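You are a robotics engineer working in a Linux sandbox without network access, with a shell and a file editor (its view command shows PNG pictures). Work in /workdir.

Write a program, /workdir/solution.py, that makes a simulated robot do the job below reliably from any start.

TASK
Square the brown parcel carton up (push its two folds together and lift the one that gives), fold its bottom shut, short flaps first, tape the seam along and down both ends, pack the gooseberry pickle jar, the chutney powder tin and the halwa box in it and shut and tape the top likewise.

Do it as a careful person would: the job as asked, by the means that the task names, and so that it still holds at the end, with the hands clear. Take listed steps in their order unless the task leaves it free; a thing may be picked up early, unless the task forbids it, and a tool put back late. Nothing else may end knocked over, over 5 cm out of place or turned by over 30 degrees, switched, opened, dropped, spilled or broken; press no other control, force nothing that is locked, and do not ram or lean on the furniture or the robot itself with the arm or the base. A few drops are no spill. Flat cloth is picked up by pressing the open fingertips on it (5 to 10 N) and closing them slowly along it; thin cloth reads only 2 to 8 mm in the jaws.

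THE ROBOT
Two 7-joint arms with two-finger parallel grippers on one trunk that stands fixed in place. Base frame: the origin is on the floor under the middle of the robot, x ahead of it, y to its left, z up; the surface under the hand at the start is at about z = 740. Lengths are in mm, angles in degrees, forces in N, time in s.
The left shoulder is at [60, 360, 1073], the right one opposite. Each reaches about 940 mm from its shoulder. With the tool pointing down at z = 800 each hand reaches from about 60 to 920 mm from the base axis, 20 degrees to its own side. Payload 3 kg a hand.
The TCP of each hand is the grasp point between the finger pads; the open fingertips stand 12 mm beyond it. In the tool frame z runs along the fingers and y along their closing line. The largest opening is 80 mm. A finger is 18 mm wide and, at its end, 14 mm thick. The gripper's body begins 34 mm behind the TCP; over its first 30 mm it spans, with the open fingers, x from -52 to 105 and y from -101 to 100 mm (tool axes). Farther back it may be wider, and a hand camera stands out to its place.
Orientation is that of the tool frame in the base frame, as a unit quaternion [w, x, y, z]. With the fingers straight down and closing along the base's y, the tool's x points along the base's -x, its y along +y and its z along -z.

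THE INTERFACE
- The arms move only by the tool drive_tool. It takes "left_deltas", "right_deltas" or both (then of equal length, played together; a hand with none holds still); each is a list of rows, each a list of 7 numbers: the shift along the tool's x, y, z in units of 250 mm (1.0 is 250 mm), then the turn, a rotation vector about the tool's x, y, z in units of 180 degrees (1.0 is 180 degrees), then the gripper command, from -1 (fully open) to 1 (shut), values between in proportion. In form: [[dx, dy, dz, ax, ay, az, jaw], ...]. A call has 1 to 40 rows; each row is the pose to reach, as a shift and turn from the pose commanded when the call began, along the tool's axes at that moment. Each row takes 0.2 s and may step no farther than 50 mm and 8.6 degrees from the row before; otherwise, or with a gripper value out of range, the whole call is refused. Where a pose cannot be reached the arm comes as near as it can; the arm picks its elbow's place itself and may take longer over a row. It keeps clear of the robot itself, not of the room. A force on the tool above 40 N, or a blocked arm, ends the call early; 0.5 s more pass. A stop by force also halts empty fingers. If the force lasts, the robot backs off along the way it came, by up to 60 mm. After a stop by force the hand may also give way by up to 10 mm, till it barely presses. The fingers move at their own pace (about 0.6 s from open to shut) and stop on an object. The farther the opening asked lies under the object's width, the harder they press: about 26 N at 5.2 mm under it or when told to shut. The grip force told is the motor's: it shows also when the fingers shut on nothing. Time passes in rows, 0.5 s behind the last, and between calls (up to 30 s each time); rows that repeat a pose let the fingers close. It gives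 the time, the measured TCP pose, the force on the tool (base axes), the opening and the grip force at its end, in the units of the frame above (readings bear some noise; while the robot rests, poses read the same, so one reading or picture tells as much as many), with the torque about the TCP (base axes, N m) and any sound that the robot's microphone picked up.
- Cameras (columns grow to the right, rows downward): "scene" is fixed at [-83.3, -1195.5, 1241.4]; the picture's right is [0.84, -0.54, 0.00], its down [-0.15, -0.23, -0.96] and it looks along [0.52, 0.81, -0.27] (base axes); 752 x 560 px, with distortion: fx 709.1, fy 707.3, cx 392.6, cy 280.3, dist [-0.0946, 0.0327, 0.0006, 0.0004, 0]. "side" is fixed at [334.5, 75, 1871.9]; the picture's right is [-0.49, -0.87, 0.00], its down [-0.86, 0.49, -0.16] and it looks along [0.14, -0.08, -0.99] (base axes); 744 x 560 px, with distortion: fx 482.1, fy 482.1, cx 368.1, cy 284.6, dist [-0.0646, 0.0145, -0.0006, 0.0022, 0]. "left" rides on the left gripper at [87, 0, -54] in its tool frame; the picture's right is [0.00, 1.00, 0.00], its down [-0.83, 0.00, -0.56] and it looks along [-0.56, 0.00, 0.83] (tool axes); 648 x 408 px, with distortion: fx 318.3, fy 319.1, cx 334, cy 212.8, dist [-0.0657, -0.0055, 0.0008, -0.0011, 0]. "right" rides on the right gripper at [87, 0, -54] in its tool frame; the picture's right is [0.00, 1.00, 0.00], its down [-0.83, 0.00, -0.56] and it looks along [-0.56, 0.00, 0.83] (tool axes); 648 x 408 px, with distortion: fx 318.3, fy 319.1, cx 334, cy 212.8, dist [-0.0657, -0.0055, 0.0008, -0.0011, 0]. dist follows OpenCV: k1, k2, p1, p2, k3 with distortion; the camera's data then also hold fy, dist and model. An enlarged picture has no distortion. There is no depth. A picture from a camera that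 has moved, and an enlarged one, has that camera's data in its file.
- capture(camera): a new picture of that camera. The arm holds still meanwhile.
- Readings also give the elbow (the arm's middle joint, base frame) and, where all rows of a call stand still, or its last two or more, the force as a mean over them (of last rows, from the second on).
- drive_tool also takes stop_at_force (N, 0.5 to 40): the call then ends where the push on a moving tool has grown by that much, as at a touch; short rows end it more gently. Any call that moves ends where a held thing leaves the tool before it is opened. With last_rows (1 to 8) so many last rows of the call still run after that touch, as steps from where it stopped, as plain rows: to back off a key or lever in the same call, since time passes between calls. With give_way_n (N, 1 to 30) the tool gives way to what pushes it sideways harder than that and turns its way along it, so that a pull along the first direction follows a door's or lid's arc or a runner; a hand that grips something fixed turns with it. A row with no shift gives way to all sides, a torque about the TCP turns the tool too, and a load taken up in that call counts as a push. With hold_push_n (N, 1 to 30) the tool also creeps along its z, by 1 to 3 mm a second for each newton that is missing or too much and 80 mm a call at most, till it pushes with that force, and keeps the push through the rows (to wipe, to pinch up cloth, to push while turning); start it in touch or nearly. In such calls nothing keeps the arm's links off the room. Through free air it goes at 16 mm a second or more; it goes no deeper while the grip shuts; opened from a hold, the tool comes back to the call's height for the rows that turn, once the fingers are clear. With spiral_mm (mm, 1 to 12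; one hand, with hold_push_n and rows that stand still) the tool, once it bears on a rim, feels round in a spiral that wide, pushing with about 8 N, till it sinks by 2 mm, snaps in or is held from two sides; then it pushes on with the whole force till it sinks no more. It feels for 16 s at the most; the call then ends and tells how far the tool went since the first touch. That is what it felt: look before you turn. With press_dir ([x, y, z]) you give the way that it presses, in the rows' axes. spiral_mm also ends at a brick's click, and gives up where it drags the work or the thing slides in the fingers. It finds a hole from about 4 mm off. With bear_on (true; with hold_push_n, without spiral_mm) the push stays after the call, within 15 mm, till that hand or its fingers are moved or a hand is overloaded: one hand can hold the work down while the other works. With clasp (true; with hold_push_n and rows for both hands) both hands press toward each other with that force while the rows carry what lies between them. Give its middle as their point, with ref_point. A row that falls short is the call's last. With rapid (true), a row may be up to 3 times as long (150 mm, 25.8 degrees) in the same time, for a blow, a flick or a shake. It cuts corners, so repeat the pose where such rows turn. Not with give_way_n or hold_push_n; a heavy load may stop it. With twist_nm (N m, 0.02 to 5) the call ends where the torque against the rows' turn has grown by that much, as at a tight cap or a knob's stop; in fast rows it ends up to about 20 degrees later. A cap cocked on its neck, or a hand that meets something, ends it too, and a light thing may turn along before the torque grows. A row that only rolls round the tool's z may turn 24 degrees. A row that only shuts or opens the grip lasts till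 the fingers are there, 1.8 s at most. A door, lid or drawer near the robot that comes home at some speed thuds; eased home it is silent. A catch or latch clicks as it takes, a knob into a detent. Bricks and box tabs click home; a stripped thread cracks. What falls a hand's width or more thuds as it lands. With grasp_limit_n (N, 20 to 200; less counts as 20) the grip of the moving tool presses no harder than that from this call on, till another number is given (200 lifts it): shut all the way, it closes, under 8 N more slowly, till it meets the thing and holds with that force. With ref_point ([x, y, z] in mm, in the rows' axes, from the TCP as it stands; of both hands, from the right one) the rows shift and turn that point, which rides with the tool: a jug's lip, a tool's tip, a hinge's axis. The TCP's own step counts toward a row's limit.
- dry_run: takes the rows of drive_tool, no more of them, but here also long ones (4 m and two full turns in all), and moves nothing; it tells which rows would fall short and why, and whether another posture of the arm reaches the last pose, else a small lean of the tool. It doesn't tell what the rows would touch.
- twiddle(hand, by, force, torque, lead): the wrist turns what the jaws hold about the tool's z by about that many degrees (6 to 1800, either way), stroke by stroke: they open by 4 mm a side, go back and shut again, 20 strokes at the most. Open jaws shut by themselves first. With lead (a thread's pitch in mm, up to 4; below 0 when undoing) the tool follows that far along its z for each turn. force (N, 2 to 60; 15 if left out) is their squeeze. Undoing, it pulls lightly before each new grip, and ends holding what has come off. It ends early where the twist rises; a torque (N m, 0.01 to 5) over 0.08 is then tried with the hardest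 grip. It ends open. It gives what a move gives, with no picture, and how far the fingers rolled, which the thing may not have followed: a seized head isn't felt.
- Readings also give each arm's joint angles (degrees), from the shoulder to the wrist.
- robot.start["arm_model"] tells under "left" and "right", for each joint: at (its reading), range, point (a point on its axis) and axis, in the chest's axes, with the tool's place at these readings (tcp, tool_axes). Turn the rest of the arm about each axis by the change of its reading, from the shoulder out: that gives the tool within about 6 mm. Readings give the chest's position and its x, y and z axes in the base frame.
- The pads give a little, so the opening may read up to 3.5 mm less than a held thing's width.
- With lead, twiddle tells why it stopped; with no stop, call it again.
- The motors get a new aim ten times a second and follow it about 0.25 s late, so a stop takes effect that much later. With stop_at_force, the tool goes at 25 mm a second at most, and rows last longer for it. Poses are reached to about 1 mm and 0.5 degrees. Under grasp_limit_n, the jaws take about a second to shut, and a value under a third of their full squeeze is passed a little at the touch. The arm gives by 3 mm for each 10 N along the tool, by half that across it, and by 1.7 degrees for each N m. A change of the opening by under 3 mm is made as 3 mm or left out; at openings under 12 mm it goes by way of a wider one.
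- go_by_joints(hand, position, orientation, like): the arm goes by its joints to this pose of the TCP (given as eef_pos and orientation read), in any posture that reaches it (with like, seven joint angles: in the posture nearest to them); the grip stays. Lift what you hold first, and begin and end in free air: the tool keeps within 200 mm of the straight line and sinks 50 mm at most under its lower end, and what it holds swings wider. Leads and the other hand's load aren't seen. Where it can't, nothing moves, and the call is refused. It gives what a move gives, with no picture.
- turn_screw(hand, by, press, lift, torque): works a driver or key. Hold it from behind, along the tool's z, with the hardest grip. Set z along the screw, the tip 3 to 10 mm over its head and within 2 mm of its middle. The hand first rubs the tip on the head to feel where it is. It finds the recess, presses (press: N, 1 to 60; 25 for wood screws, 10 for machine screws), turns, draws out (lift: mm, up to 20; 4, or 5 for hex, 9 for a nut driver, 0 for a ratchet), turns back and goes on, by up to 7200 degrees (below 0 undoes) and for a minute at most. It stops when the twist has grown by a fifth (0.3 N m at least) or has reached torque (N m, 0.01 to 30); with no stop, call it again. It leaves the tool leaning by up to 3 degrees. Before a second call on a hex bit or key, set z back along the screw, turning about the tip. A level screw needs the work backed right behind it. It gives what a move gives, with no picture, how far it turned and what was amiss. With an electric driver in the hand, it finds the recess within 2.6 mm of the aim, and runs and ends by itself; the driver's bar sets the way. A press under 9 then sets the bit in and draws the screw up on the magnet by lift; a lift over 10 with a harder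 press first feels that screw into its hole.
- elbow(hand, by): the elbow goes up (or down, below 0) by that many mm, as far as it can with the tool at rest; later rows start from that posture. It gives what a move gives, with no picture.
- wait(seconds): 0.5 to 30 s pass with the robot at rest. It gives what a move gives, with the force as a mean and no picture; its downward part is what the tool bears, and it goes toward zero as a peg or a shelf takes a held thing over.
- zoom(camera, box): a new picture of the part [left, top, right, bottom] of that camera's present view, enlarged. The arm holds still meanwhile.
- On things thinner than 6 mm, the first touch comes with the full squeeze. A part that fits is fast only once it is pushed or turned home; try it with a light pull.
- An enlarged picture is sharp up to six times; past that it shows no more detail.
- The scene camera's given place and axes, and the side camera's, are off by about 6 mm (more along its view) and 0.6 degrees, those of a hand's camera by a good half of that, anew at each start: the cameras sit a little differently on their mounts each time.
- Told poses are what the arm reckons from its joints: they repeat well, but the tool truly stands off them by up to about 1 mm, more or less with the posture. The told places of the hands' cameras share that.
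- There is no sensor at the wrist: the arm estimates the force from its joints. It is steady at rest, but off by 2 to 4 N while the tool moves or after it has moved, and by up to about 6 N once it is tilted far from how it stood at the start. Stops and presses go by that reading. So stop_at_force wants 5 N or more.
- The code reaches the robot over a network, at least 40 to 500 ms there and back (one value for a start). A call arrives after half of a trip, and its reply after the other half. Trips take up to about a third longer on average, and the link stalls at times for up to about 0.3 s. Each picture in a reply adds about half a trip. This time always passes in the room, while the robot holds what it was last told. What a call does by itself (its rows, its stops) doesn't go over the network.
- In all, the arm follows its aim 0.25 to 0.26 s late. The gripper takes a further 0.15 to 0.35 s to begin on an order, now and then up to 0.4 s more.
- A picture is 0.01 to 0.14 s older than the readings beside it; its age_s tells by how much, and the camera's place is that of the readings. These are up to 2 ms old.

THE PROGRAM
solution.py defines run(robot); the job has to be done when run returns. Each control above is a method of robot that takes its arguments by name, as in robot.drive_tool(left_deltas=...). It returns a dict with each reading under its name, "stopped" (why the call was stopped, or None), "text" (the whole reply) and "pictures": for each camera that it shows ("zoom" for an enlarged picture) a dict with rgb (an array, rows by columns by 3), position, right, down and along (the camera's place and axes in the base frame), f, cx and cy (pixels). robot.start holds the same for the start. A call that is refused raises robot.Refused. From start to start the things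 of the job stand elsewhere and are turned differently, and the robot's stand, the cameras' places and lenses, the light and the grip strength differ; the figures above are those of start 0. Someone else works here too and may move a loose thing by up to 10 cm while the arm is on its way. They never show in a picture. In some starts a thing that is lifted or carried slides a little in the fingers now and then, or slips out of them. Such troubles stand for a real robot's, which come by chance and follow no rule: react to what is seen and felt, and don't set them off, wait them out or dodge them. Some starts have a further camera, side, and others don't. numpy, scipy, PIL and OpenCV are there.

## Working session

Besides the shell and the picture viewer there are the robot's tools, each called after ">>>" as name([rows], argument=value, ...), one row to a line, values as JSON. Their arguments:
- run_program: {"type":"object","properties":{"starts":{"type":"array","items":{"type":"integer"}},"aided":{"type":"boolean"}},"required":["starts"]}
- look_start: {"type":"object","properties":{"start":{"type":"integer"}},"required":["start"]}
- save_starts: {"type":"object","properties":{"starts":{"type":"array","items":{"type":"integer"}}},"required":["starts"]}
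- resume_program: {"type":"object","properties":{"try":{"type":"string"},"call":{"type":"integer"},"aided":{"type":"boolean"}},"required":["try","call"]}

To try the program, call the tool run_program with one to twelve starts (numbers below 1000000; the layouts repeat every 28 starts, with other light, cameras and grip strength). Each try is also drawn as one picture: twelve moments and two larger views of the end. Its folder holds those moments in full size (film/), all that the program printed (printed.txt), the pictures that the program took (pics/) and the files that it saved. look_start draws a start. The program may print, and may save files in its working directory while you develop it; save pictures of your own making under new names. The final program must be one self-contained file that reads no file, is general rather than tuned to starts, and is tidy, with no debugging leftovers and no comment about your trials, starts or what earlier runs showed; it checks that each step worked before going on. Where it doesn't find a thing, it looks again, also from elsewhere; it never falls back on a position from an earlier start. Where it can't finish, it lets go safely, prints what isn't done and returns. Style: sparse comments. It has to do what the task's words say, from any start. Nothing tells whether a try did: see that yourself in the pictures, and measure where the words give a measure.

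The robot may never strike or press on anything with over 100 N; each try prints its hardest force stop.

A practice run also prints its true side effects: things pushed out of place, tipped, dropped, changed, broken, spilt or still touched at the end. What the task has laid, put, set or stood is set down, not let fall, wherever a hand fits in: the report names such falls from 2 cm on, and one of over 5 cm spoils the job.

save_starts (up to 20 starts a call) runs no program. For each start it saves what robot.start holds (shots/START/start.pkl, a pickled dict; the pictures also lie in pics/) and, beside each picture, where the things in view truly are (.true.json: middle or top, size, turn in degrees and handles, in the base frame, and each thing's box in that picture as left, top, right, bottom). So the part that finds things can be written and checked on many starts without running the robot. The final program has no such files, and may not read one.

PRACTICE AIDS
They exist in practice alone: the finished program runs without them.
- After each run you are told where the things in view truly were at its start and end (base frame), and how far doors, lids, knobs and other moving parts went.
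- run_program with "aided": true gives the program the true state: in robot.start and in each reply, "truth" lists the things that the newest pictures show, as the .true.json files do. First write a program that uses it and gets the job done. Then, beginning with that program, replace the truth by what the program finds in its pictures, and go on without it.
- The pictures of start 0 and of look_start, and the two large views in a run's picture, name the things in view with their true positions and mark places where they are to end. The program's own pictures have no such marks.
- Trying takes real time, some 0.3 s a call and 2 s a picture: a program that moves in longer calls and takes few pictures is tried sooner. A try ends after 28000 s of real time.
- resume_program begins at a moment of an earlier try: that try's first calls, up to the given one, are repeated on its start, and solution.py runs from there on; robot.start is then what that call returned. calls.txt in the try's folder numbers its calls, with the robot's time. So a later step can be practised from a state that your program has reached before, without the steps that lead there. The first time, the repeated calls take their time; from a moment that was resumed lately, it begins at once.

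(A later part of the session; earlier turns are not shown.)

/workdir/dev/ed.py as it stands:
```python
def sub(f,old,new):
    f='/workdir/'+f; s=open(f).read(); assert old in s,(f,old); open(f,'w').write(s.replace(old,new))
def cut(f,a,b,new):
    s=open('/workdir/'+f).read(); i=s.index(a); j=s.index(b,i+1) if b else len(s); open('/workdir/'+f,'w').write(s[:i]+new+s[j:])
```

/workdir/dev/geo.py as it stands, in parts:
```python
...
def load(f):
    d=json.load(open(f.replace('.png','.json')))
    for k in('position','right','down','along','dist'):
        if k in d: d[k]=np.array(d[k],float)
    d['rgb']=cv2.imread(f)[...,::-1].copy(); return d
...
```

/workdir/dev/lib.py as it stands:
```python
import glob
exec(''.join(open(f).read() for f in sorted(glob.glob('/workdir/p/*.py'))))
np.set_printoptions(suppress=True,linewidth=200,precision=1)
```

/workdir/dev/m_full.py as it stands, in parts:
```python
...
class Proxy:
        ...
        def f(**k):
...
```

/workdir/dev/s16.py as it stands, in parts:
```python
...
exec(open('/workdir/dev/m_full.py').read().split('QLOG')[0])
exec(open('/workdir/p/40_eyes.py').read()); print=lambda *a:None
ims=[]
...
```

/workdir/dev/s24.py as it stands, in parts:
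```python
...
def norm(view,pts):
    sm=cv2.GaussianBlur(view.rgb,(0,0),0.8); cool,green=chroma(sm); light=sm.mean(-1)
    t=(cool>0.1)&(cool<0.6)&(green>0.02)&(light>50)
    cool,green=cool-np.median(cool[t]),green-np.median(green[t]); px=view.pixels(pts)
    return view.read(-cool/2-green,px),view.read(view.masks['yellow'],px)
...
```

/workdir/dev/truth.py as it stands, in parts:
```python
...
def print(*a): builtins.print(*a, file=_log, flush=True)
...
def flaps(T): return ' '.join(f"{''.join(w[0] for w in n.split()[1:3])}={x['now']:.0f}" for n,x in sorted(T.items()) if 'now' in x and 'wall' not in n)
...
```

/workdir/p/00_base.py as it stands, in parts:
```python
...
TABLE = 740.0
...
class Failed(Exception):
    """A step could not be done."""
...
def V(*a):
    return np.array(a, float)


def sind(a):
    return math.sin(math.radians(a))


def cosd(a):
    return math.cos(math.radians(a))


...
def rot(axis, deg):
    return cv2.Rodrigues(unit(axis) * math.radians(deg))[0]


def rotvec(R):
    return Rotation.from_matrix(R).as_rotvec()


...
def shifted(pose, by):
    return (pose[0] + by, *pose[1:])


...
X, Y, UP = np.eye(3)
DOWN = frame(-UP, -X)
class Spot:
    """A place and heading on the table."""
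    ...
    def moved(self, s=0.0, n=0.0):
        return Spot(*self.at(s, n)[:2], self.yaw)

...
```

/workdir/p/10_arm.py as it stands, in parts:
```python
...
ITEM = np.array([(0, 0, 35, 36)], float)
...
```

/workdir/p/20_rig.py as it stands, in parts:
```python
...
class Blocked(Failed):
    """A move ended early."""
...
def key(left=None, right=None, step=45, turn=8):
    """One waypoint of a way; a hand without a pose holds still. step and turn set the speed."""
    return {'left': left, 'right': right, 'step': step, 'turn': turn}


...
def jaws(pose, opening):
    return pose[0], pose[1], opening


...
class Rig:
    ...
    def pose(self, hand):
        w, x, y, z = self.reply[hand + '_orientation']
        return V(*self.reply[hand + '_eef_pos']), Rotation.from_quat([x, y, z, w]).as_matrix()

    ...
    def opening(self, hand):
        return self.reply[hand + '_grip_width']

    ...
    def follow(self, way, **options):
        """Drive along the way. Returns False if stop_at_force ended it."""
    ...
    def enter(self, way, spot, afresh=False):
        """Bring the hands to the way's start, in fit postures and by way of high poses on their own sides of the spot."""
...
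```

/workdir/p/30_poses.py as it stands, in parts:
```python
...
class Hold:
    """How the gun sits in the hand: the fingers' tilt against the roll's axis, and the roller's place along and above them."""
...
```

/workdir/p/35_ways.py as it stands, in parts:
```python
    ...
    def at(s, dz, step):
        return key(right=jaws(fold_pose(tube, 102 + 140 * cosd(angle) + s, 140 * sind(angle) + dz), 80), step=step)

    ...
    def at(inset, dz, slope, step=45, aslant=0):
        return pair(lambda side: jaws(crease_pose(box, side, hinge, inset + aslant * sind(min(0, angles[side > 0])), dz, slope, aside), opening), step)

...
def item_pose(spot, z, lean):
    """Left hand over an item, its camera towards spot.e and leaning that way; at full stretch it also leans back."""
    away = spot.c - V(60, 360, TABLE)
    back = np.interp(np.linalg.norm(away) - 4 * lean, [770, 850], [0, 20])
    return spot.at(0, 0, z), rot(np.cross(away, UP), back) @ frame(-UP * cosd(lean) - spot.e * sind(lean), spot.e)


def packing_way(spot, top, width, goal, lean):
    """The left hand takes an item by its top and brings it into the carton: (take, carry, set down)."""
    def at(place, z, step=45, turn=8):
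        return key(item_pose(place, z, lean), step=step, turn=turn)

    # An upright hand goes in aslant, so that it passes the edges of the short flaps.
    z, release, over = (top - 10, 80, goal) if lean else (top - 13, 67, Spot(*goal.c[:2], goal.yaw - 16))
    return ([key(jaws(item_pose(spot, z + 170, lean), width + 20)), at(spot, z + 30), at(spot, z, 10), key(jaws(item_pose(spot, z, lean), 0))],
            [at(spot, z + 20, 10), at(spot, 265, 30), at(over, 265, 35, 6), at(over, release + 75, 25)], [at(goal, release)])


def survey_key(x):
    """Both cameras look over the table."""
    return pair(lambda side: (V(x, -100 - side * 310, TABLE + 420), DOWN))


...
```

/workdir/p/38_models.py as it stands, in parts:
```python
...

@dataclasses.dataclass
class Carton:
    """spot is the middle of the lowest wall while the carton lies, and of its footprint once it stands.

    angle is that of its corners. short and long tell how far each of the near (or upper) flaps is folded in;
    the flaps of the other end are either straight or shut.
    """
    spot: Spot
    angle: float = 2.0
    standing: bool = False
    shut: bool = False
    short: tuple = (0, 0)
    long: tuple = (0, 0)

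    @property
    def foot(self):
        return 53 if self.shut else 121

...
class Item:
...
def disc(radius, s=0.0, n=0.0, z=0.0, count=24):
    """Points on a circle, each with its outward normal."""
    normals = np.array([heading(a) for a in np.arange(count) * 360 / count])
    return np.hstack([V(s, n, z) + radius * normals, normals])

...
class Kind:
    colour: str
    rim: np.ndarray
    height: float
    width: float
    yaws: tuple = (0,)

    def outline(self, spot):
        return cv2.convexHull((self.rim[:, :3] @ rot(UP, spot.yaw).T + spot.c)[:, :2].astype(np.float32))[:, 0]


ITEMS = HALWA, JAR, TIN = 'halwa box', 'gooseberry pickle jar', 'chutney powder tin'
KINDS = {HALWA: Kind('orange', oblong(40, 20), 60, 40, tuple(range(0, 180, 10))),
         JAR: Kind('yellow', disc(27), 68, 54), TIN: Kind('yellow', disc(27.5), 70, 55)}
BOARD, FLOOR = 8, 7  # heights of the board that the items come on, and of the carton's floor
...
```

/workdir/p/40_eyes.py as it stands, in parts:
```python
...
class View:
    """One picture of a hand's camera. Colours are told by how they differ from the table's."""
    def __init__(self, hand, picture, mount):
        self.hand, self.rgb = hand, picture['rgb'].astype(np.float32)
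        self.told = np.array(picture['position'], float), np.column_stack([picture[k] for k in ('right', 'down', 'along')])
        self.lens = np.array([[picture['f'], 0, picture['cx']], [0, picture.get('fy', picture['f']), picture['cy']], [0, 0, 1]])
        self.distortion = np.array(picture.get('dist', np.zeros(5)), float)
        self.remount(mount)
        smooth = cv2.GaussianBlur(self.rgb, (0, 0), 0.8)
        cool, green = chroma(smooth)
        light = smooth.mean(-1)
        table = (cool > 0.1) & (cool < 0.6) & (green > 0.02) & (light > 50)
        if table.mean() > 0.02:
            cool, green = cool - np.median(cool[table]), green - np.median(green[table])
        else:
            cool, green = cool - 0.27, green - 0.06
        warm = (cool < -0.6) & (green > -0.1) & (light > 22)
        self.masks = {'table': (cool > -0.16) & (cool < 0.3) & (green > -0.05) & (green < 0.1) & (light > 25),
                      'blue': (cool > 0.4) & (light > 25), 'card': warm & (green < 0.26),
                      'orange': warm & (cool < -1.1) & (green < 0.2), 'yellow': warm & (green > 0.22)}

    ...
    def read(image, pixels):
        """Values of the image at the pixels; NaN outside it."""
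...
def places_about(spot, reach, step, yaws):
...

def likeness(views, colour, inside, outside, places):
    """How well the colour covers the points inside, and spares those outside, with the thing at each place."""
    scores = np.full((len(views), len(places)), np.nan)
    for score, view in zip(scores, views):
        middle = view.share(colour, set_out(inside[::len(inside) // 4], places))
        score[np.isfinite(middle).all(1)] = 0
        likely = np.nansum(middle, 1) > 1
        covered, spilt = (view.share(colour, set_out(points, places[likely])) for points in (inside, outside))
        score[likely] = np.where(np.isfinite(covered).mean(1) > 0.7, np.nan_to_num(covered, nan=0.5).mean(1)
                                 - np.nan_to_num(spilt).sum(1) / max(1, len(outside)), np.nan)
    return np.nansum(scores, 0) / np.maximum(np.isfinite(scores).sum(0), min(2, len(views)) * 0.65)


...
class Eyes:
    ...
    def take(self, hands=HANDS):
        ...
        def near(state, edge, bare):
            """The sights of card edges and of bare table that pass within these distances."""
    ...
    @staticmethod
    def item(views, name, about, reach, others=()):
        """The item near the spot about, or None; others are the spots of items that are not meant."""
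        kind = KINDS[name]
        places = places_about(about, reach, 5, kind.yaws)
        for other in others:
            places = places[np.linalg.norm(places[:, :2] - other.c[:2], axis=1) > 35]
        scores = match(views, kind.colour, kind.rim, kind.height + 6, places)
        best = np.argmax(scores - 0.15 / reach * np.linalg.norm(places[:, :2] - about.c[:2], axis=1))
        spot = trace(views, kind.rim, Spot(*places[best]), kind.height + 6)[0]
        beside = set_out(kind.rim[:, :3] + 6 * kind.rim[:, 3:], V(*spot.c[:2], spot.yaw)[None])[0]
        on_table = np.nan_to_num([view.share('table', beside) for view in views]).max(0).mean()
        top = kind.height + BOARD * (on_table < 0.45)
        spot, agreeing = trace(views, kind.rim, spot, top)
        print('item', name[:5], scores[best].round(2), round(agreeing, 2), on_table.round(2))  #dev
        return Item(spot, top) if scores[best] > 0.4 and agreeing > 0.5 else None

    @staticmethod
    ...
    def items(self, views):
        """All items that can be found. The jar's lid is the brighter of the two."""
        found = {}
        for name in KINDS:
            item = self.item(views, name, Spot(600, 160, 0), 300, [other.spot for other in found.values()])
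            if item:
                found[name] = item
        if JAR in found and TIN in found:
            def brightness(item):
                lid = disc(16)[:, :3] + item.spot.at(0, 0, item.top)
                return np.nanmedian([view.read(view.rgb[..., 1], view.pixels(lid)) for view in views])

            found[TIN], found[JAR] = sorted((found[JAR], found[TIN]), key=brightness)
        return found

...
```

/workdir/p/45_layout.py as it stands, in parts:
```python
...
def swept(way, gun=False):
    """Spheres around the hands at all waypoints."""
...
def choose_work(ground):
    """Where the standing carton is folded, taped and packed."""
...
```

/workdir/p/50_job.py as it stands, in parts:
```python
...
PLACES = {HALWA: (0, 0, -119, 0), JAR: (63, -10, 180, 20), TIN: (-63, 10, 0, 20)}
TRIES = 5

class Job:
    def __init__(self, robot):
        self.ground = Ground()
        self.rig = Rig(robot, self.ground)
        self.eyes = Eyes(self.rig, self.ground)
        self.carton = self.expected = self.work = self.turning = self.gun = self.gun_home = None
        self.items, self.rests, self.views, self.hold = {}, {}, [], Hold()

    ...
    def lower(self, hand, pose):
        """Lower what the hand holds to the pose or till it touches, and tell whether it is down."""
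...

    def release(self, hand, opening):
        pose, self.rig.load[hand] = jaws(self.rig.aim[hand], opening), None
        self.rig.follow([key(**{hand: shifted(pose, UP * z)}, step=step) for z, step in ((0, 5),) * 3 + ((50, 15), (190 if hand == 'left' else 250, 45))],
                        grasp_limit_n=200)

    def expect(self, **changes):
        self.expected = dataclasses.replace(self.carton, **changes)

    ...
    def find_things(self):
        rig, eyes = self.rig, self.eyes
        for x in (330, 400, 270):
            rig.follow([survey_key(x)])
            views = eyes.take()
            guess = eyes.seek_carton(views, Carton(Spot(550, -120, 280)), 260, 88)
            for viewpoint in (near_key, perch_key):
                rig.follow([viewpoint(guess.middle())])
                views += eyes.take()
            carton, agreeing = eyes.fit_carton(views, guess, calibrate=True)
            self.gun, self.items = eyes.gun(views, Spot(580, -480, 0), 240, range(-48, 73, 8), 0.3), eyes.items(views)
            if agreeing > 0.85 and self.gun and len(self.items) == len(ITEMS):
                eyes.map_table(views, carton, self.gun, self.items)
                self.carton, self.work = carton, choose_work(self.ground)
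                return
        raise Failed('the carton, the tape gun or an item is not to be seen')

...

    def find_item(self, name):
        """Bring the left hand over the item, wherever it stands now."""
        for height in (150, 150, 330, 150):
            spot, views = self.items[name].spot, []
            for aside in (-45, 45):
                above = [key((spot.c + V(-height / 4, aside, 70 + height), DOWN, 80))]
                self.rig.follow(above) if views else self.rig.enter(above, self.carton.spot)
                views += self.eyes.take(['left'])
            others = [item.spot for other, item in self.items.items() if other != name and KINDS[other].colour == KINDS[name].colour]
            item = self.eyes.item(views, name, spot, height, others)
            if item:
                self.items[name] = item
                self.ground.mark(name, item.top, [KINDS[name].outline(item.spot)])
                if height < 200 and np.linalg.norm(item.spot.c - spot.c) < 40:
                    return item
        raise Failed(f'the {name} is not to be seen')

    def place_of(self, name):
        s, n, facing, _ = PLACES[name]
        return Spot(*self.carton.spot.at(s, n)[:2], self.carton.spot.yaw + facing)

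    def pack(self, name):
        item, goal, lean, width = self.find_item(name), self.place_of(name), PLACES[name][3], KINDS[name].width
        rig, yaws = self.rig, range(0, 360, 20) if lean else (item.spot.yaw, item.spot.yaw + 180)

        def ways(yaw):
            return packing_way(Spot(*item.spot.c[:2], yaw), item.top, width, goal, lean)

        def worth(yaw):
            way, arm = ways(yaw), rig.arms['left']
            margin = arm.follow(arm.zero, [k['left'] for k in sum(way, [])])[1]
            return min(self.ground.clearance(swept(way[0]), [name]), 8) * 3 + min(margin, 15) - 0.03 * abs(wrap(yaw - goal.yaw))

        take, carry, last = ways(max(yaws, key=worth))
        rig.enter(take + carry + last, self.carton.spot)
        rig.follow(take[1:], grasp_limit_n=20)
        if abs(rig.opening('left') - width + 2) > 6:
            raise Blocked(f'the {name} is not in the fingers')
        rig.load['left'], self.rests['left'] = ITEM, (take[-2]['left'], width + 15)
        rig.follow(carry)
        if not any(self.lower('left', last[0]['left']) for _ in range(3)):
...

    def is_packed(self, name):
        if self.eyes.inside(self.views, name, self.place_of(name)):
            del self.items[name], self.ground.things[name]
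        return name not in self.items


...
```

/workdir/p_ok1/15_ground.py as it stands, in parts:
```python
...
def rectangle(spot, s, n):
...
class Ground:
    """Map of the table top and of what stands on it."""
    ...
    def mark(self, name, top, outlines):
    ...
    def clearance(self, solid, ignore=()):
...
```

```bash
cd /workdir && cat > /tmp/e.py <<'E'
exec(open('dev/ed.py').read())
J,W,L,R,M,E='p/50_job.py','p/35_ways.py','p/45_layout.py','p/20_rig.py','p/38_models.py','p/40_eyes.py'
# models
sub(M,'''    spot: Spot
    top: float
''','''    """The lid of a fallen jar or tin points along spot.e."""
    spot: Spot
    top: float
    fallen: bool = False
''')
sub(M,'''@dataclasses.dataclass
class Kind:
''','''def hoops(places):
    """Points across the upper side of a fallen jar or tin, at these places along it."""
    return np.array([(s, 27 * sind(a), 31 + 27 * cosd(a)) for s in places for a in range(-40, 41, 10)])


@dataclasses.dataclass
class Kind:
    """bands tells where red bands run round a jar or tin, from its middle towards its lid."""
''')
sub(M,'''    yaws: tuple = (0,)
''','''    yaws: tuple = (0,)
    bands: tuple = ()
''')
sub(M,"JAR: Kind('yellow', disc(27), 68, 54), TIN: Kind('yellow', disc(27.5), 70, 55)}","JAR: Kind('yellow', disc(27), 68, 54, bands=(14,)), TIN: Kind('yellow', disc(27.5), 70, 55, bands=(19, -29))}")
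# eyes
sub(E,"""'yellow': warm & (green > 0.22)}""","""'yellow': warm & (green > 0.22),
                      'red': (cool / 2 + green < -1.05) & (light > 15)}""")
sub(E,'''    def item(views, name, about, reach, others=()):
        """The item near the spot about, or None; others are the spots of items that are not meant."""
        kind = KINDS[name]
        places = places_about(about, reach, 5, kind.yaws)
        for other in others:
            places = places[np.linalg.norm(places[:, :2] - other.c[:2], axis=1) > 35]
''','''    def item(views, name, about, reach, others, least):
        """The upright item near the spot about, or None; others are the spots of items that are not meant."""
        kind = KINDS[name]
        places = apart_from(others, places_about(about, reach, 5, kind.yaws))
''')
sub(E,'''scores[best] > 0.4 and agreeing > 0.5 else None
''','''scores[best] > least and agreeing > 0.5 else None

    @staticmethod
    def fallen_item(views, name, about, reach, others):
        """The jar or tin on its side, told by its red bands, its label and its lid; or None."""
        def scores(places):
            bands = likeness(views, 'red', hoops(kind.bands), hoops((-12, 0)), places)
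            likely = bands > 0.5 * bands.max()
            bands[likely] *= 0.5 + 0.5 * likeness(views, 'yellow', hoops([kind.height / 2 - 5]), hoops([kind.height / 2 + 14]), places[likely])
            return bands * likely

        kind = KINDS[name]
        if not kind.bands:
            return None
        places = apart_from(others, places_about(about, reach, 4, range(0, 360, 15)))
        spot = Spot(*places[scores(places).argmax()])
        places = places_about(spot, 14, 1.4, spot.yaw + np.arange(-18, 19, 3))
        rated = scores(places)
        print('fallen', name[:5], rated.max().round(2))  #dev
        return Item(Spot(*places[rated > rated.max() - 0.06].mean(0)), 62, True) if rated.max() > 0.55 else None
''')
sub(E,'''def likeness(views''','''def apart_from(spots, places):
    for spot in spots:
        places = places[np.linalg.norm(places[:, :2] - spot.c[:2], axis=1) > 40]
    return places


def likeness(views''')
sub(E,"[other.spot for other in found.values()])","[other.spot for other in found.values()], 0.4)")
# ways
cut(W,"def packing_way(","def survey_key(",'''def carrying_way(grip, width, down, back=UP, aslant=0):
    """The left hand comes from the direction back, takes an item at one pose and brings it to another: (take, carry, set down)."""
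    def high(pose, step, turn):
        return key((V(*pose[0][:2], TABLE + 265), pose[1]), step=step, turn=turn)

    clear, over = shifted(grip, 130 * back), (down[0], rot(UP, aslant) @ down[1])
    return ([key(jaws(shifted(clear, 40 * UP), min(80, width + 20))), key(clear), key(shifted(grip, 30 * back)), key(grip, step=10), key(jaws(grip, 0))],
            [key(shifted(grip, 20 * UP), step=10), key(clear, step=30), high(clear, 30, 8), high(over, 35, 6), key(shifted(over, 75 * UP), step=25)],
            [key(down)])


def packing_way(spot, top, width, goal, lean):
    """The item is taken by its top. An upright hand goes into the carton aslant, to pass the edges of the short flaps."""
    depth, release, aslant = (4, 81, 0) if lean else (7, 67, -16)
    return carrying_way(item_pose(spot, top - depth, lean), width, item_pose(goal, release, lean), UP, aslant)


def righting_way(spot, stand, lean):
    """A fallen jar or tin is taken across, near its lid, and stood up."""
    grip = item_pose(spot.moved(14), 33, lean)
    return carrying_way(grip, 60, (stand.at(0, 0, 53), rot(UP, stand.yaw - spot.yaw) @ rot(spot.n, -90) @ grip[1]), -grip[1][:, 2])


def freeing_way(spot, stand, lean, side):
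    """A fallen jar or tin that has rolled against something is taken by its ends and laid down in the open."""
    grip = item_pose(Spot(*spot.c[:2], spot.yaw + 90 * side), 35, lean)
    return carrying_way(grip, 70, (stand.at(0, 0, 37), rot(UP, stand.yaw - spot.yaw) @ grip[1]), -grip[1][:, 2])


''')
# job
cut(J,"    def release(self, hand, opening):","    def expect(",'''    def release(self, hand, opening, back=UP):
        pose, self.rig.load[hand] = jaws(self.rig.aim[hand], opening), None
        way = [key(**{hand: pose})] * 3 + [key(**{hand: shifted(pose, 50 * back)}, step=15)]
        self.rig.follow(way + [key(**{hand: shifted(pose, 50 * back + UP * (140 if hand == 'left' else 200))})], grasp_limit_n=200)

''')
cut(J,"    def find_item(self, name):","    def is_packed(",'''    def find_item(self, name):
        """Bring the left hand over the item, wherever it is now."""
        others = [self.items[other].spot if other in self.items else self.place_of(other)
                  for other in ITEMS if other != name and KINDS[other].colour == KINDS[name].colour]
        spot, height = self.items[name].spot, 150
        for elsewhere in (V(0, 0), V(-60, 110), V(110, 0), V(0, 160), V(-90, -60), V(0, 0)):
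            views = []
            for aside in (-45, 45):
                above = [key((spot.c + V(-height / 4, aside, 70 + height), DOWN, 80))]
                self.rig.follow(above) if views else self.rig.enter(above, self.carton.spot)
                views += self.eyes.take(['left'])
            item = self.eyes.item(views, name, spot, height, others, 0.55) or self.eyes.fallen_item(views, name, spot, height, others)
            if item:
                self.items[name] = item
                self.ground.mark(name, item.top, [KINDS[name].outline(item.spot)])
                if height < 200 and item.spot.near(spot, 40, 180):
                    return item
            spot, height = (item.spot, 150) if item else (Spot(*self.items[name].spot.c[:2] + elsewhere, 0), 330)
        raise Failed(f'the {name} is not to be seen')

    def place_of(self, name):
        s, n, facing, _ = PLACES[name]
        return Spot(*self.carton.spot.at(s, n)[:2], self.carton.spot.yaw + facing)

    def ease(self, way):
        """How well the left arm can follow a carrying way."""
        arm, poses = self.rig.arms['left'], [k['left'] for k in sum(way, [])]
        return min(arm.follow(arm.zero, poses)[1], 15) - 1.7 * np.linalg.norm(rotvec(poses[0][1].T @ poses[-1][1]))

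    def carry(self, name, way, width, back=UP):
        rig, (take, carry, down) = self.rig, way
        rig.enter(take + carry + down, self.carton.spot)
        rig.follow(take[1:], grasp_limit_n=20)
        if abs(rig.opening('left') - width + 2) > 6:
            raise Blocked(f'the {name} is not in the fingers')
        rig.load['left'], self.rests['left'] = ITEM, (take[-2]['left'], min(80, width + 15))
        rig.follow(carry)
        if not any(self.lower('left', down[0]['left']) for _ in range(3)):
            raise Blocked(f'the {name} does not go down')
        self.release('left', width + 9, back)

    def pick_up(self, name, spot):
        """Stand a fallen jar or tin up on the board; if it is hemmed in, bring it into the open first."""
        def room(*ways):
            solid = swept(sum(ways, []))
            return min(self.ground.clearance(solid, [name]), carton.clearance(solid), 8)

        def stands(yaws):
            return [Spot(*stand.c[:2], yaw) for stand in self.stands for yaw in yaws]

        carton, kind = Ground(), KINDS[name]
        carton.mark('carton', 170, [rectangle(self.carton.spot, (-104, 104), (-74, 74))])
        options = [(room(way[0], way[2]), way, stand, kind.width) for stand in stands(range(-120, 61, 30))
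                   for way in (righting_way(spot, stand, lean) for lean in (35, 20, 5))]
        options += [(room(way[0], way[2], righting_way(stand, stand, 20)[0]) - 6, way, stand, kind.height) for stand in stands(range(90, 271, 45))
                    for way in (freeing_way(spot, stand, lean, side) for lean in (35, 15) for side in (-1, 1))]
        options = sorted(options, key=lambda option: -option[0])[:70]
        _, way, stand, width = max(options, key=lambda option: 3 * option[0] + self.ease(option[1]))
        self.carry(name, way, width, -way[2][0]['left'][1][:, 2])
        self.items[name].spot = stand

    def pack(self, name):
        item, goal, lean, width = self.find_item(name), self.place_of(name), PLACES[name][3], KINDS[name].width
        if item.fallen:
            return self.pick_up(name, item.spot)
        yaws = range(0, 360, 20) if lean else (item.spot.yaw, item.spot.yaw + 180)
        ways = [packing_way(Spot(*item.spot.c[:2], yaw), item.top, width, goal, lean) for yaw in yaws]
        self.carry(name, max(ways, key=lambda way: 3 * min(self.ground.clearance(swept(way[0]), [name]), 8) + self.ease(way)), width)

''')
sub(J,"TRIES = 5","TRIES = 7")
sub(J,"self.items, self.rests, self.views, self.hold = {}, {}, [], Hold()","self.items, self.stands, self.rests, self.views, self.hold = {}, [], {}, [], Hold()")
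sub(J,"""                self.carton, self.work = carton, choose_work(self.ground)
""","""                self.carton, self.work = carton, choose_work(self.ground)
                self.stands = [item.spot for item in self.items.values()]
""")
E
python3 /tmp/e.py; cat > dev/s25.py <<'E'
exec(open('/workdir/dev/lib.py').read())
import pickle,time
for run,pairs in (('105_start101',((213,216),(231,234),(238,241),(245,248))),('106_start101',((233,236),(240,243),(247,250),(255,258)))):
    sh={s['n']:s for s in pickle.load(open(f'runs/{run}/shots2.pkl','rb'))}; mounts=pickle.load(open('runs/105_start101/state3.pkl','rb'))['mounts']
    for pr in pairs:
        views=[View('left',sh[n]['pic'],mounts['left']) for n in pr]; t=time.time(); c=views[0].origin
        others=[Spot(474,-192,0)]; h=150 if c[2]<1100 else 330
        i=Eyes.item(views,TIN,Spot(632,106,0),h,others,.55); f=Eyes.fallen_item(views,TIN,Spot(632,106,0),h,others)
        print(run,pr,h,i and i.spot.c,f and (f.spot.c,round(f.spot.yaw)),[sh[n]['truth'].get(TIN,{}).get('centre') for n in pr],round(time.time()-t,1))
E
python3 dev/s25.py
```

```text
item chutn 1.0 0.97 0.0
fallen chutn 0.05
105_start101 (213, 216) 150 [632.  106.5 740. ] None [[633.0, 107.0, 783.0], [633.0, 107.0, 783.0]] 0.3
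item chutn 0.35 0.69 0.92
fallen chutn 0.94
105_start101 (231, 234) 150 None (array([563.8, 146. , 740. ]), 148) [[563.0, 147.0, 775.0], [563.0, 147.0, 775.0]] 0.3
item chutn 0.37 0.77 0.92
fallen chutn 0.94
105_start101 (238, 241) 150 None (array([563.8, 146.1, 740. ]), 148) [[563.0, 147.0, 775.0], [563.0, 147.0, 775.0]] 0.2
item chutn 0.41 0.85 0.95
fallen chutn 0.89
105_start101 (245, 248) 330 None (array([563.1, 144.7, 740. ]), 148) [[563.0, 147.0, 775.0], [563.0, 147.0, 775.0]] 1.2
item chutn 0.4 0.65 0.96
fallen chutn 0.74
106_start101 (233, 236) 150 None (array([599.6, -40.4, 740. ]), 320) [[601.0, -43.0, 767.0], [601.0, -43.0, 767.0]] 0.2
item chutn 0.34 0.77 0.92
fallen chutn 0.74
106_start101 (240, 243) 150 None (array([600., -40., 740.]), 320) [[601.0, -43.0, 767.0], [601.0, -43.0, 767.0]] 0.2
item chutn 0.41 0.81 0.99
fallen chutn 0.48
106_start101 (247, 250) 330 None None [[601.0, -43.0, 767.0], [601.0, -43.0, 767.0]] 1.2
item chutn 0.0 0.71 0.0
fallen chutn 0.11
106_start101 (255, 258) 150 None None [[601.0, -43.0, 767.0], [601.0, -43.0, 767.0]] 0.2
```

```bash
cd /workdir && ls && wc -l p/*.py && cat dev/mk.sh && cat dev/build.py
```

```text
cl.py
dev
exp1.py
exp2.py
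exp3.py
fl.py
fp.py
gun.py
kin.py
kt.py
kt10.py
kt2.py
kt3.py
kt4.py
kt5.py
kt6.py
kt7.py
kt8.py
kt9.py
last.sh
lay.py
lib0.py
lib1.py
log.txt
mont.py
off.py
p
p_bak2
p_bak3
p_ok1
pics
pk.py
runs
shots
solution.py
sq.py
start0
t1.py
view
  117 p/00_base.py
   94 p/10_arm.py
   65 p/15_ground.py
  282 p/20_rig.py
   94 p/30_poses.py
  254 p/35_ways.py
   95 p/38_models.py
  369 p/40_eyes.py
  107 p/45_layout.py
  373 p/50_job.py
 1850 total
#!/bin/bash
# mk.sh last [verbose] [run-folder step] [experiment]
cd /workdir; python3 dev/build.py dev/m_full.py
R=None; [ -n "$3" ] && R="'/workdir/runs/$3/state$4.pkl'" && python3 -c "import pickle;print('call',pickle.load(open($R,'rb'))['n'])"
echo "LAST,VERBOSE,RESUME=$1,${2:-0},$R" >> solution.py
[ -n "$5" ] && cat $5 >> solution.py; python3 -c "compile(open('solution.py').read(),'s','exec')"
import sys,glob,re
# build.py final | build.py main.py [skip-prefixes...]
files=sorted(glob.glob('/workdir/p/*.py'))
if sys.argv[1]=='final':
    src=''.join(open(f).read() for f in files); src=''.join(l for l in src.splitlines(True) if '#dev' not in l)
else:
    src=''.join(open(f).read() for f in files if not any('/'+k in f for k in sys.argv[2:]))+open('/workdir/dev/truth.py').read()+open(sys.argv[1]).read()
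compile(src,'solution.py','exec'); open('/workdir/solution.py','w').write(src); print(len(src.splitlines()),'lines')
```

```bash
cd /workdir && cat p/50_job.py
```

```text
# ---------------------------------------------------------------- the job

# Where each item goes in the carton (s, n), the heading of the hand's camera from e, and the hand's lean.
PLACES = {HALWA: (0, 0, -119, 0), JAR: (63, -10, 180, 20), TIN: (-63, 10, 0, 20)}
TRIES = 7


class Job:
    def __init__(self, robot):
        self.ground = Ground()
        self.rig = Rig(robot, self.ground)
        self.eyes = Eyes(self.rig, self.ground)
        self.carton = self.expected = self.work = self.turning = self.gun = self.gun_home = None
        self.items, self.stands, self.rests, self.views, self.hold = {}, [], {}, [], Hold()

    def steps(self):
        """Each step's name, its action, and the test of what is seen afterwards."""
        def shutting(end):
            return [(f'fold the short {end} flaps', self.fold_short, lambda: min(self.carton.short) > 20 and self.carton.angle > 78),
                    (f'fold the long {end} flaps', self.fold_long, lambda: min(self.carton.long) > 28),
                    (f'tape the {end}', self.tape, self.is_taped)]

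        return [('find the things', self.find_things, lambda: self.work is not None),
                ('push the carton open', self.push_open, lambda: self.carton.angle > 20),
                ('square the carton', self.square, lambda: self.carton.angle > 52),
                ('stand the carton on its top', self.stand_up, lambda: self.carton.standing),
                *shutting('bottom'),
                ('turn the carton over', self.turn_over, lambda: self.carton.shut),
                ('stand the carton on its bottom', self.stand_up, lambda: self.carton.standing),
                ('spread the top flaps', self.spread, lambda: max(self.carton.long) < -35),
                *((f'pack the {name}', functools.partial(self.pack, name), functools.partial(self.is_packed, name)) for name in ITEMS),
                *shutting('top')]

    def perform(self, action, test):
        for _ in range(TRIES):
            carton = self.carton
            if carton and carton.standing and carton.angle > 78 and not carton.spot.near(self.work, 25, 7):
                self.attempt(self.recentre)
            self.attempt(action)
            if test():
                return
        raise Failed(f'it did not work in {TRIES} tries')

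    def attempt(self, action):
        try:
            action()
        except Blocked as mishap:
            print('Interrupted:', mishap)
            self.free_hands()
        if self.carton:
            self.look()

    def free_hands(self):
        """Withdraw, and put back what the hands still hold."""
        for _ in range(3):
            self.rig.withdraw()
            with contextlib.suppress(Blocked):
                for hand in HANDS:
                    if self.rig.load[hand] is not None:
                        self.put_back(hand)
                return

    def put_back(self, hand):
        pose, opening = self.rests[hand]
        above = [key(**{hand: shifted(pose, UP * z)}, step=30) for z in (330, 25, 0)]
        self.rig.enter(above, self.carton.spot)
        self.rig.follow(above[1:2])
        self.lower(hand, pose)
        self.release(hand, opening)

    def lower(self, hand, pose):
        """Lower what the hand holds to the pose or till it touches, and tell whether it is down."""
        self.rig.follow([key(**{hand: pose}, step=5)], stop_at_force=11)
        return self.rig.pose(hand)[0][2] < pose[0][2] + 14

    def release(self, hand, opening, back=UP):
        pose, self.rig.load[hand] = jaws(self.rig.aim[hand], opening), None
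        way = [key(**{hand: pose})] * 3 + [key(**{hand: shifted(pose, 50 * back)}, step=15)]
        self.rig.follow(way + [key(**{hand: shifted(pose, 50 * back + UP * (140 if hand == 'left' else 200))})], grasp_limit_n=200)

    def expect(self, **changes):
        self.expected = dataclasses.replace(self.carton, **changes)

    def view_from(self, viewpoint, spot):
        try:
            self.rig.enter([viewpoint(spot)], spot)
        except Blocked:
            self.rig.withdraw()
        self.views += self.eyes.take()

    def look(self):
        """Find the carton, either as expected or as it was: from above, and failing that from elsewhere."""
        guesses = [carton for carton in (self.expected, self.carton) if carton]
        self.expected, self.views = None, []
        for viewpoint in (perch_key, near_key, lambda spot: survey_key(400)):
            self.view_from(viewpoint, guesses[0].middle())
            found = self.eyes.carton(self.views, guesses)
            if found:
                self.carton = found
                return
        raise Failed('the carton is not to be seen')

    def do(self, way, sequel=()):
        """Follow the way, in postures that also suit its sequel."""
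        self.rig.enter([*way, *sequel], self.carton.middle())
        self.rig.follow(way[1:])

    def find_things(self):
        rig, eyes = self.rig, self.eyes
        for x in (330, 400, 270):
            rig.follow([survey_key(x)])
            views = eyes.take()
            guess = eyes.seek_carton(views, Carton(Spot(550, -120, 280)), 260, 88)
            for viewpoint in (near_key, perch_key):
                rig.follow([viewpoint(guess.middle())])
                views += eyes.take()
            carton, agreeing = eyes.fit_carton(views, guess, calibrate=True)
            self.gun, self.items = eyes.gun(views, Spot(580, -480, 0), 240, range(-48, 73, 8), 0.3), eyes.items(views)
            if agreeing > 0.85 and self.gun and len(self.items) == len(ITEMS):
                eyes.map_table(views, carton, self.gun, self.items)
                self.carton, self.work = carton, choose_work(self.ground)
                self.stands = [item.spot for item in self.items.values()]
                return
        raise Failed('the carton, the tape gun or an item is not to be seen')

    def push_open(self):
        for _ in range(3):
            route = choose_squaring(self.ground, self.carton.spot, self.work)
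            if route[-1].near(route[0], 0, 0):
                break
            self.expect(spot=route[-1])
            approach, touch, slide, retreat = dragging_way(route)
            self.do(approach, slide + retreat)
            self.rig.follow(touch, stop_at_force=10)
            self.rig.follow(slide, hold_push_n=15)
            self.rig.follow(retreat)
            self.look()
        self.expect(spot=self.carton.spot.moved(60), angle=40)
        self.do(opening_way(self.carton.spot))

    def square(self):
        self.expect(spot=self.carton.spot.moved(75), angle=62)
        self.do(bending_way(self.carton.spot, self.carton.angle))

    def stand_up(self):
        tube, angle = self.carton.spot, self.carton.angle
        by = choose_slide(self.ground, tube, angle, self.carton.shut)
        if by > 10:
            self.expect(spot=tube.moved(-by))
            self.do(sliding_way(tube, angle, by, 2 if self.carton.shut else 45))
            self.look()
        self.expect(spot=self.work, standing=True, angle=max(72, self.carton.angle))
        self.do(standing_way(self.carton.spot, self.carton.angle, self.work, self.carton.foot))

    def recentre(self):
        self.expect(spot=self.work)
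        self.do(nudging_way(self.carton.spot, self.work, self.carton.hinge - 20, 48, 3))

    def fold_short(self):
        self.expect(angle=87, short=(55, 55))
        approach, press, retreat = creasing_way(self.carton.spot, self.carton.shut, self.carton.short)
        self.do(approach, press + retreat)
        # The flaps jam until they have drawn the carton square, so they are worked in.
        for force in (16, 18, 20, 22, 24):
            self.rig.follow(press, stop_at_force=force)
            if all(self.rig.pose(h)[0][2] < press[-1][h][0][2] + (15 if self.carton.shut else 7) for h in HANDS):
                break
            self.rig.follow(retreat[:1] + approach[-1:])
        self.rig.follow(retreat)

    def fold_long(self):
        self.expect(long=(46, 46))
        self.do(folding_way(self.carton.spot, self.carton.hinge, self.carton.long))

    def find_gun(self):
        """Bring the right hand over the gun, wherever it lies now."""
        for _ in range(4):
            self.rig.enter([over_gun(self.gun)] + sum(gripping_way(self.gun), []), self.carton.spot)
            views = self.eyes.take(['right'])
            gun = self.eyes.gun(views, self.gun, 112, self.gun.yaw + np.arange(-56, 57, 8), 0.65)
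            if gun:
                near, self.gun = gun.near(self.gun, 30, 15), gun
                self.ground.mark('gun', 58, gun_outlines(gun))
                if near:
                    return
            else:
                for x in (330, 420):
                    self.rig.enter([survey_key(x)], Spot(x, -100, 0))
                    views += self.eyes.take()
                self.gun = self.eyes.gun(views, self.gun, 320, range(0, 360, 12), 0.25) or self.gun
        raise Failed('the tape gun is not to be seen')

    def take_gun(self):
        for _ in range(TRIES):
            self.find_gun()
            self.gun_home, self.hold = self.gun_home or self.gun, Hold()
            grip, lift = gripping_way(self.gun)
            try:
                self.rig.follow(grip)
                if 18 < self.rig.opening('right') < 26:
                    self.rig.follow(lift)
                    self.rig.load['right'] = GUN
                    return
            except Blocked as mishap:
                print('Interrupted:', mishap)
            self.rig.withdraw()
        raise Failed('the tape gun cannot be gripped')

    def lay_tape(self):
        """One pass with the gun; the sound of the tape coming off the roll tells that it sticks."""
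        rig, box, top = self.rig, self.carton.spot, self.carton.hinge + 6

        def way(stage):
            return taping_way(box, top, self.hold)[stage]

        def dab(depth):
            """The grip bears little steady push across the gun, so the tape is dabbed onto the near wall."""
            rig.follow(way(('near', depth))[:1])
            ripped = rig.hears('rip', way(('near', depth))[1:], rapid=True)
            self.hold.along, self.hold.tilt = self.hold.along + 0.8, self.hold.tilt - 0.3
            self.note(depth)  #dev
            return ripped

        def roll(stage, normal, level, force):
            """Press the roller against the face with this normal, and correct the hold by where they meet."""
            ripped = rig.hears('rip', way(stage), hold_push_n=force, press_dir=(rig.aim['right'][1].T @ -normal).tolist())
            miss = (self.hold.place(rig.pose('right'))[0] - box.at(0, 0, top)) @ normal - level
            self.note(stage)  #dev
            if abs(miss) > 20:
                raise Blocked('the roller has missed the carton')
            self.hold.along += miss
            return ripped

        rig.enter(sum(taping_way(box, top, self.hold).values(), []), box, afresh=True)
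        self.hold = self.eyes.hold(self.eyes.take(['left'])[0], rig.pose('right')) or self.hold
        self.note('show')  #dev
        rig.follow(way('hold'))
        rig.follow(way('land'), stop_at_force=22)
        if not any(dab(WALL_DEPTHS[-1]) for _ in range(4)):
            raise Blocked('the tape does not stick')
        for depth in WALL_DEPTHS[-2::-1]:
            dab(depth)
        rig.follow(way('over'))
        roll('begin', UP, 10, 9)
        rig.follow(way('let go'))
        roll('along', UP, 10, 9)
        rig.follow(way('round'))
        rig.follow(way('land again'), stop_at_force=20)
        rig.follow(way('close in'))
        for stage in (('far', depth) for depth in WALL_DEPTHS):
            for force in (6, 7.5, 9):
                if roll(stage, box.e, 114, force):
                    break
        if not rig.hears('snap', way('cut')):
            print('The tape was not heard to part.')
        rig.follow(way('clear'))

    def tape(self):
        self.take_gun()
        if not self.carton.shut:
            self.turning = choose_turning(self.ground, self.carton.spot)
            self.gun = choose_parking(self.ground, self.gun_home, swept(turning_way(self.carton.spot, self.turning)))
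        else:
            self.gun = self.gun_home
        self.ground.mark('gun', 58, gun_outlines(self.gun))
        try:
            self.lay_tape()
        finally:
            self.rests['right'] = gun_pose(self.gun, 0, self.hold), 56
        self.expect(short=(90, 90), long=(90, 90))
        self.put_back('right')

    def is_taped(self):
        self.view_from(ends_key, self.carton.spot)
        return min(self.carton.long) > 75 and self.eyes.taped(self.views, self.carton)

    def turn_over(self):
        self.expect(spot=self.turning.moved(0, 35), standing=False, shut=True, short=(0, 0), long=(0, 0))
        self.do(turning_way(self.carton.spot, self.turning))

    def spread(self):
        self.expect(long=(-58, -58))
        self.do(spreading_way(self.carton.spot))

    def find_item(self, name):
        """Bring the left hand over the item, wherever it is now."""
        others = [self.items[other].spot if other in self.items else self.place_of(other)
                  for other in ITEMS if other != name and KINDS[other].colour == KINDS[name].colour]
        spot, height = self.items[name].spot, 150
        for elsewhere in (V(0, 0), V(-60, 110), V(110, 0), V(0, 160), V(-90, -60), V(0, 0)):
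            views = []
            for aside in (-45, 45):
                above = [key((spot.c + V(-height / 4, aside, 70 + height), DOWN, 80))]
                self.rig.follow(above) if views else self.rig.enter(above, self.carton.spot)
                views += self.eyes.take(['left'])
            item = self.eyes.item(views, name, spot, height, others, 0.55) or self.eyes.fallen_item(views, name, spot, height, others)
            if item:
                self.items[name] = item
                self.ground.mark(name, item.top, [KINDS[name].outline(item.spot)])
                if height < 200 and item.spot.near(spot, 40, 180):
                    return item
            spot, height = (item.spot, 150) if item else (Spot(*self.items[name].spot.c[:2] + elsewhere, 0), 330)
        raise Failed(f'the {name} is not to be seen')

    def place_of(self, name):
        s, n, facing, _ = PLACES[name]
        return Spot(*self.carton.spot.at(s, n)[:2], self.carton.spot.yaw + facing)

    def ease(self, way):
        """How well the left arm can follow a carrying way."""
        arm, poses = self.rig.arms['left'], [k['left'] for k in sum(way, [])]
        return min(arm.follow(arm.zero, poses)[1], 15) - 1.7 * np.linalg.norm(rotvec(poses[0][1].T @ poses[-1][1]))

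    def carry(self, name, way, width, back=UP):
        rig, (take, carry, down) = self.rig, way
        rig.enter(take + carry + down, self.carton.spot)
        rig.follow(take[1:], grasp_limit_n=20)
        if abs(rig.opening('left') - width + 2) > 6:
            raise Blocked(f'the {name} is not in the fingers')
        rig.load['left'], self.rests['left'] = ITEM, (take[-2]['left'], min(80, width + 15))
        rig.follow(carry)
        if not any(self.lower('left', down[0]['left']) for _ in range(3)):
            raise Blocked(f'the {name} does not go down')
        self.release('left', width + 9, back)

    def pick_up(self, name, spot):
        """Stand a fallen jar or tin up on the board; if it is hemmed in, bring it into the open first."""
        def room(*ways):
            solid = swept(sum(ways, []))
            return min(self.ground.clearance(solid, [name]), carton.clearance(solid), 8)

        def stands(yaws):
            return [Spot(*stand.c[:2], yaw) for stand in self.stands for yaw in yaws]

        carton, kind = Ground(), KINDS[name]
        carton.mark('carton', 170, [rectangle(self.carton.spot, (-104, 104), (-74, 74))])
        options = [(room(way[0], way[2]), way, stand, kind.width) for stand in stands(range(-120, 61, 30))
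                   for way in (righting_way(spot, stand, lean) for lean in (35, 20, 5))]
        options += [(room(way[0], way[2], righting_way(stand, stand, 20)[0]) - 6, way, stand, kind.height) for stand in stands(range(90, 271, 45))
                    for way in (freeing_way(spot, stand, lean, side) for lean in (35, 15) for side in (-1, 1))]
        options = sorted(options, key=lambda option: -option[0])[:70]
        _, way, stand, width = max(options, key=lambda option: 3 * option[0] + self.ease(option[1]))
        self.carry(name, way, width, -way[2][0]['left'][1][:, 2])
        self.items[name].spot = stand

    def pack(self, name):
        item, goal, lean, width = self.find_item(name), self.place_of(name), PLACES[name][3], KINDS[name].width
        if item.fallen:
            return self.pick_up(name, item.spot)
        yaws = range(0, 360, 20) if lean else (item.spot.yaw, item.spot.yaw + 180)
        ways = [packing_way(Spot(*item.spot.c[:2], yaw), item.top, width, goal, lean) for yaw in yaws]
        self.carry(name, max(ways, key=lambda way: 3 * min(self.ground.clearance(swept(way[0]), [name]), 8) + self.ease(way)), width)

    def is_packed(self, name):
        if self.eyes.inside(self.views, name, self.place_of(name)):
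            del self.items[name], self.ground.things[name]
        return name not in self.items


def run(robot):
    job = Job(robot)
    steps = job.steps()
    try:
        while steps:
            job.perform(*steps[0][1:])
            del steps[0]
    except Exception as failure:
        job.free_hands()
        print(f'Stopped: {failure}. Not done: ' + '; '.join(name for name, _, _ in steps))
    else:
        print('The carton is packed and taped.')
```

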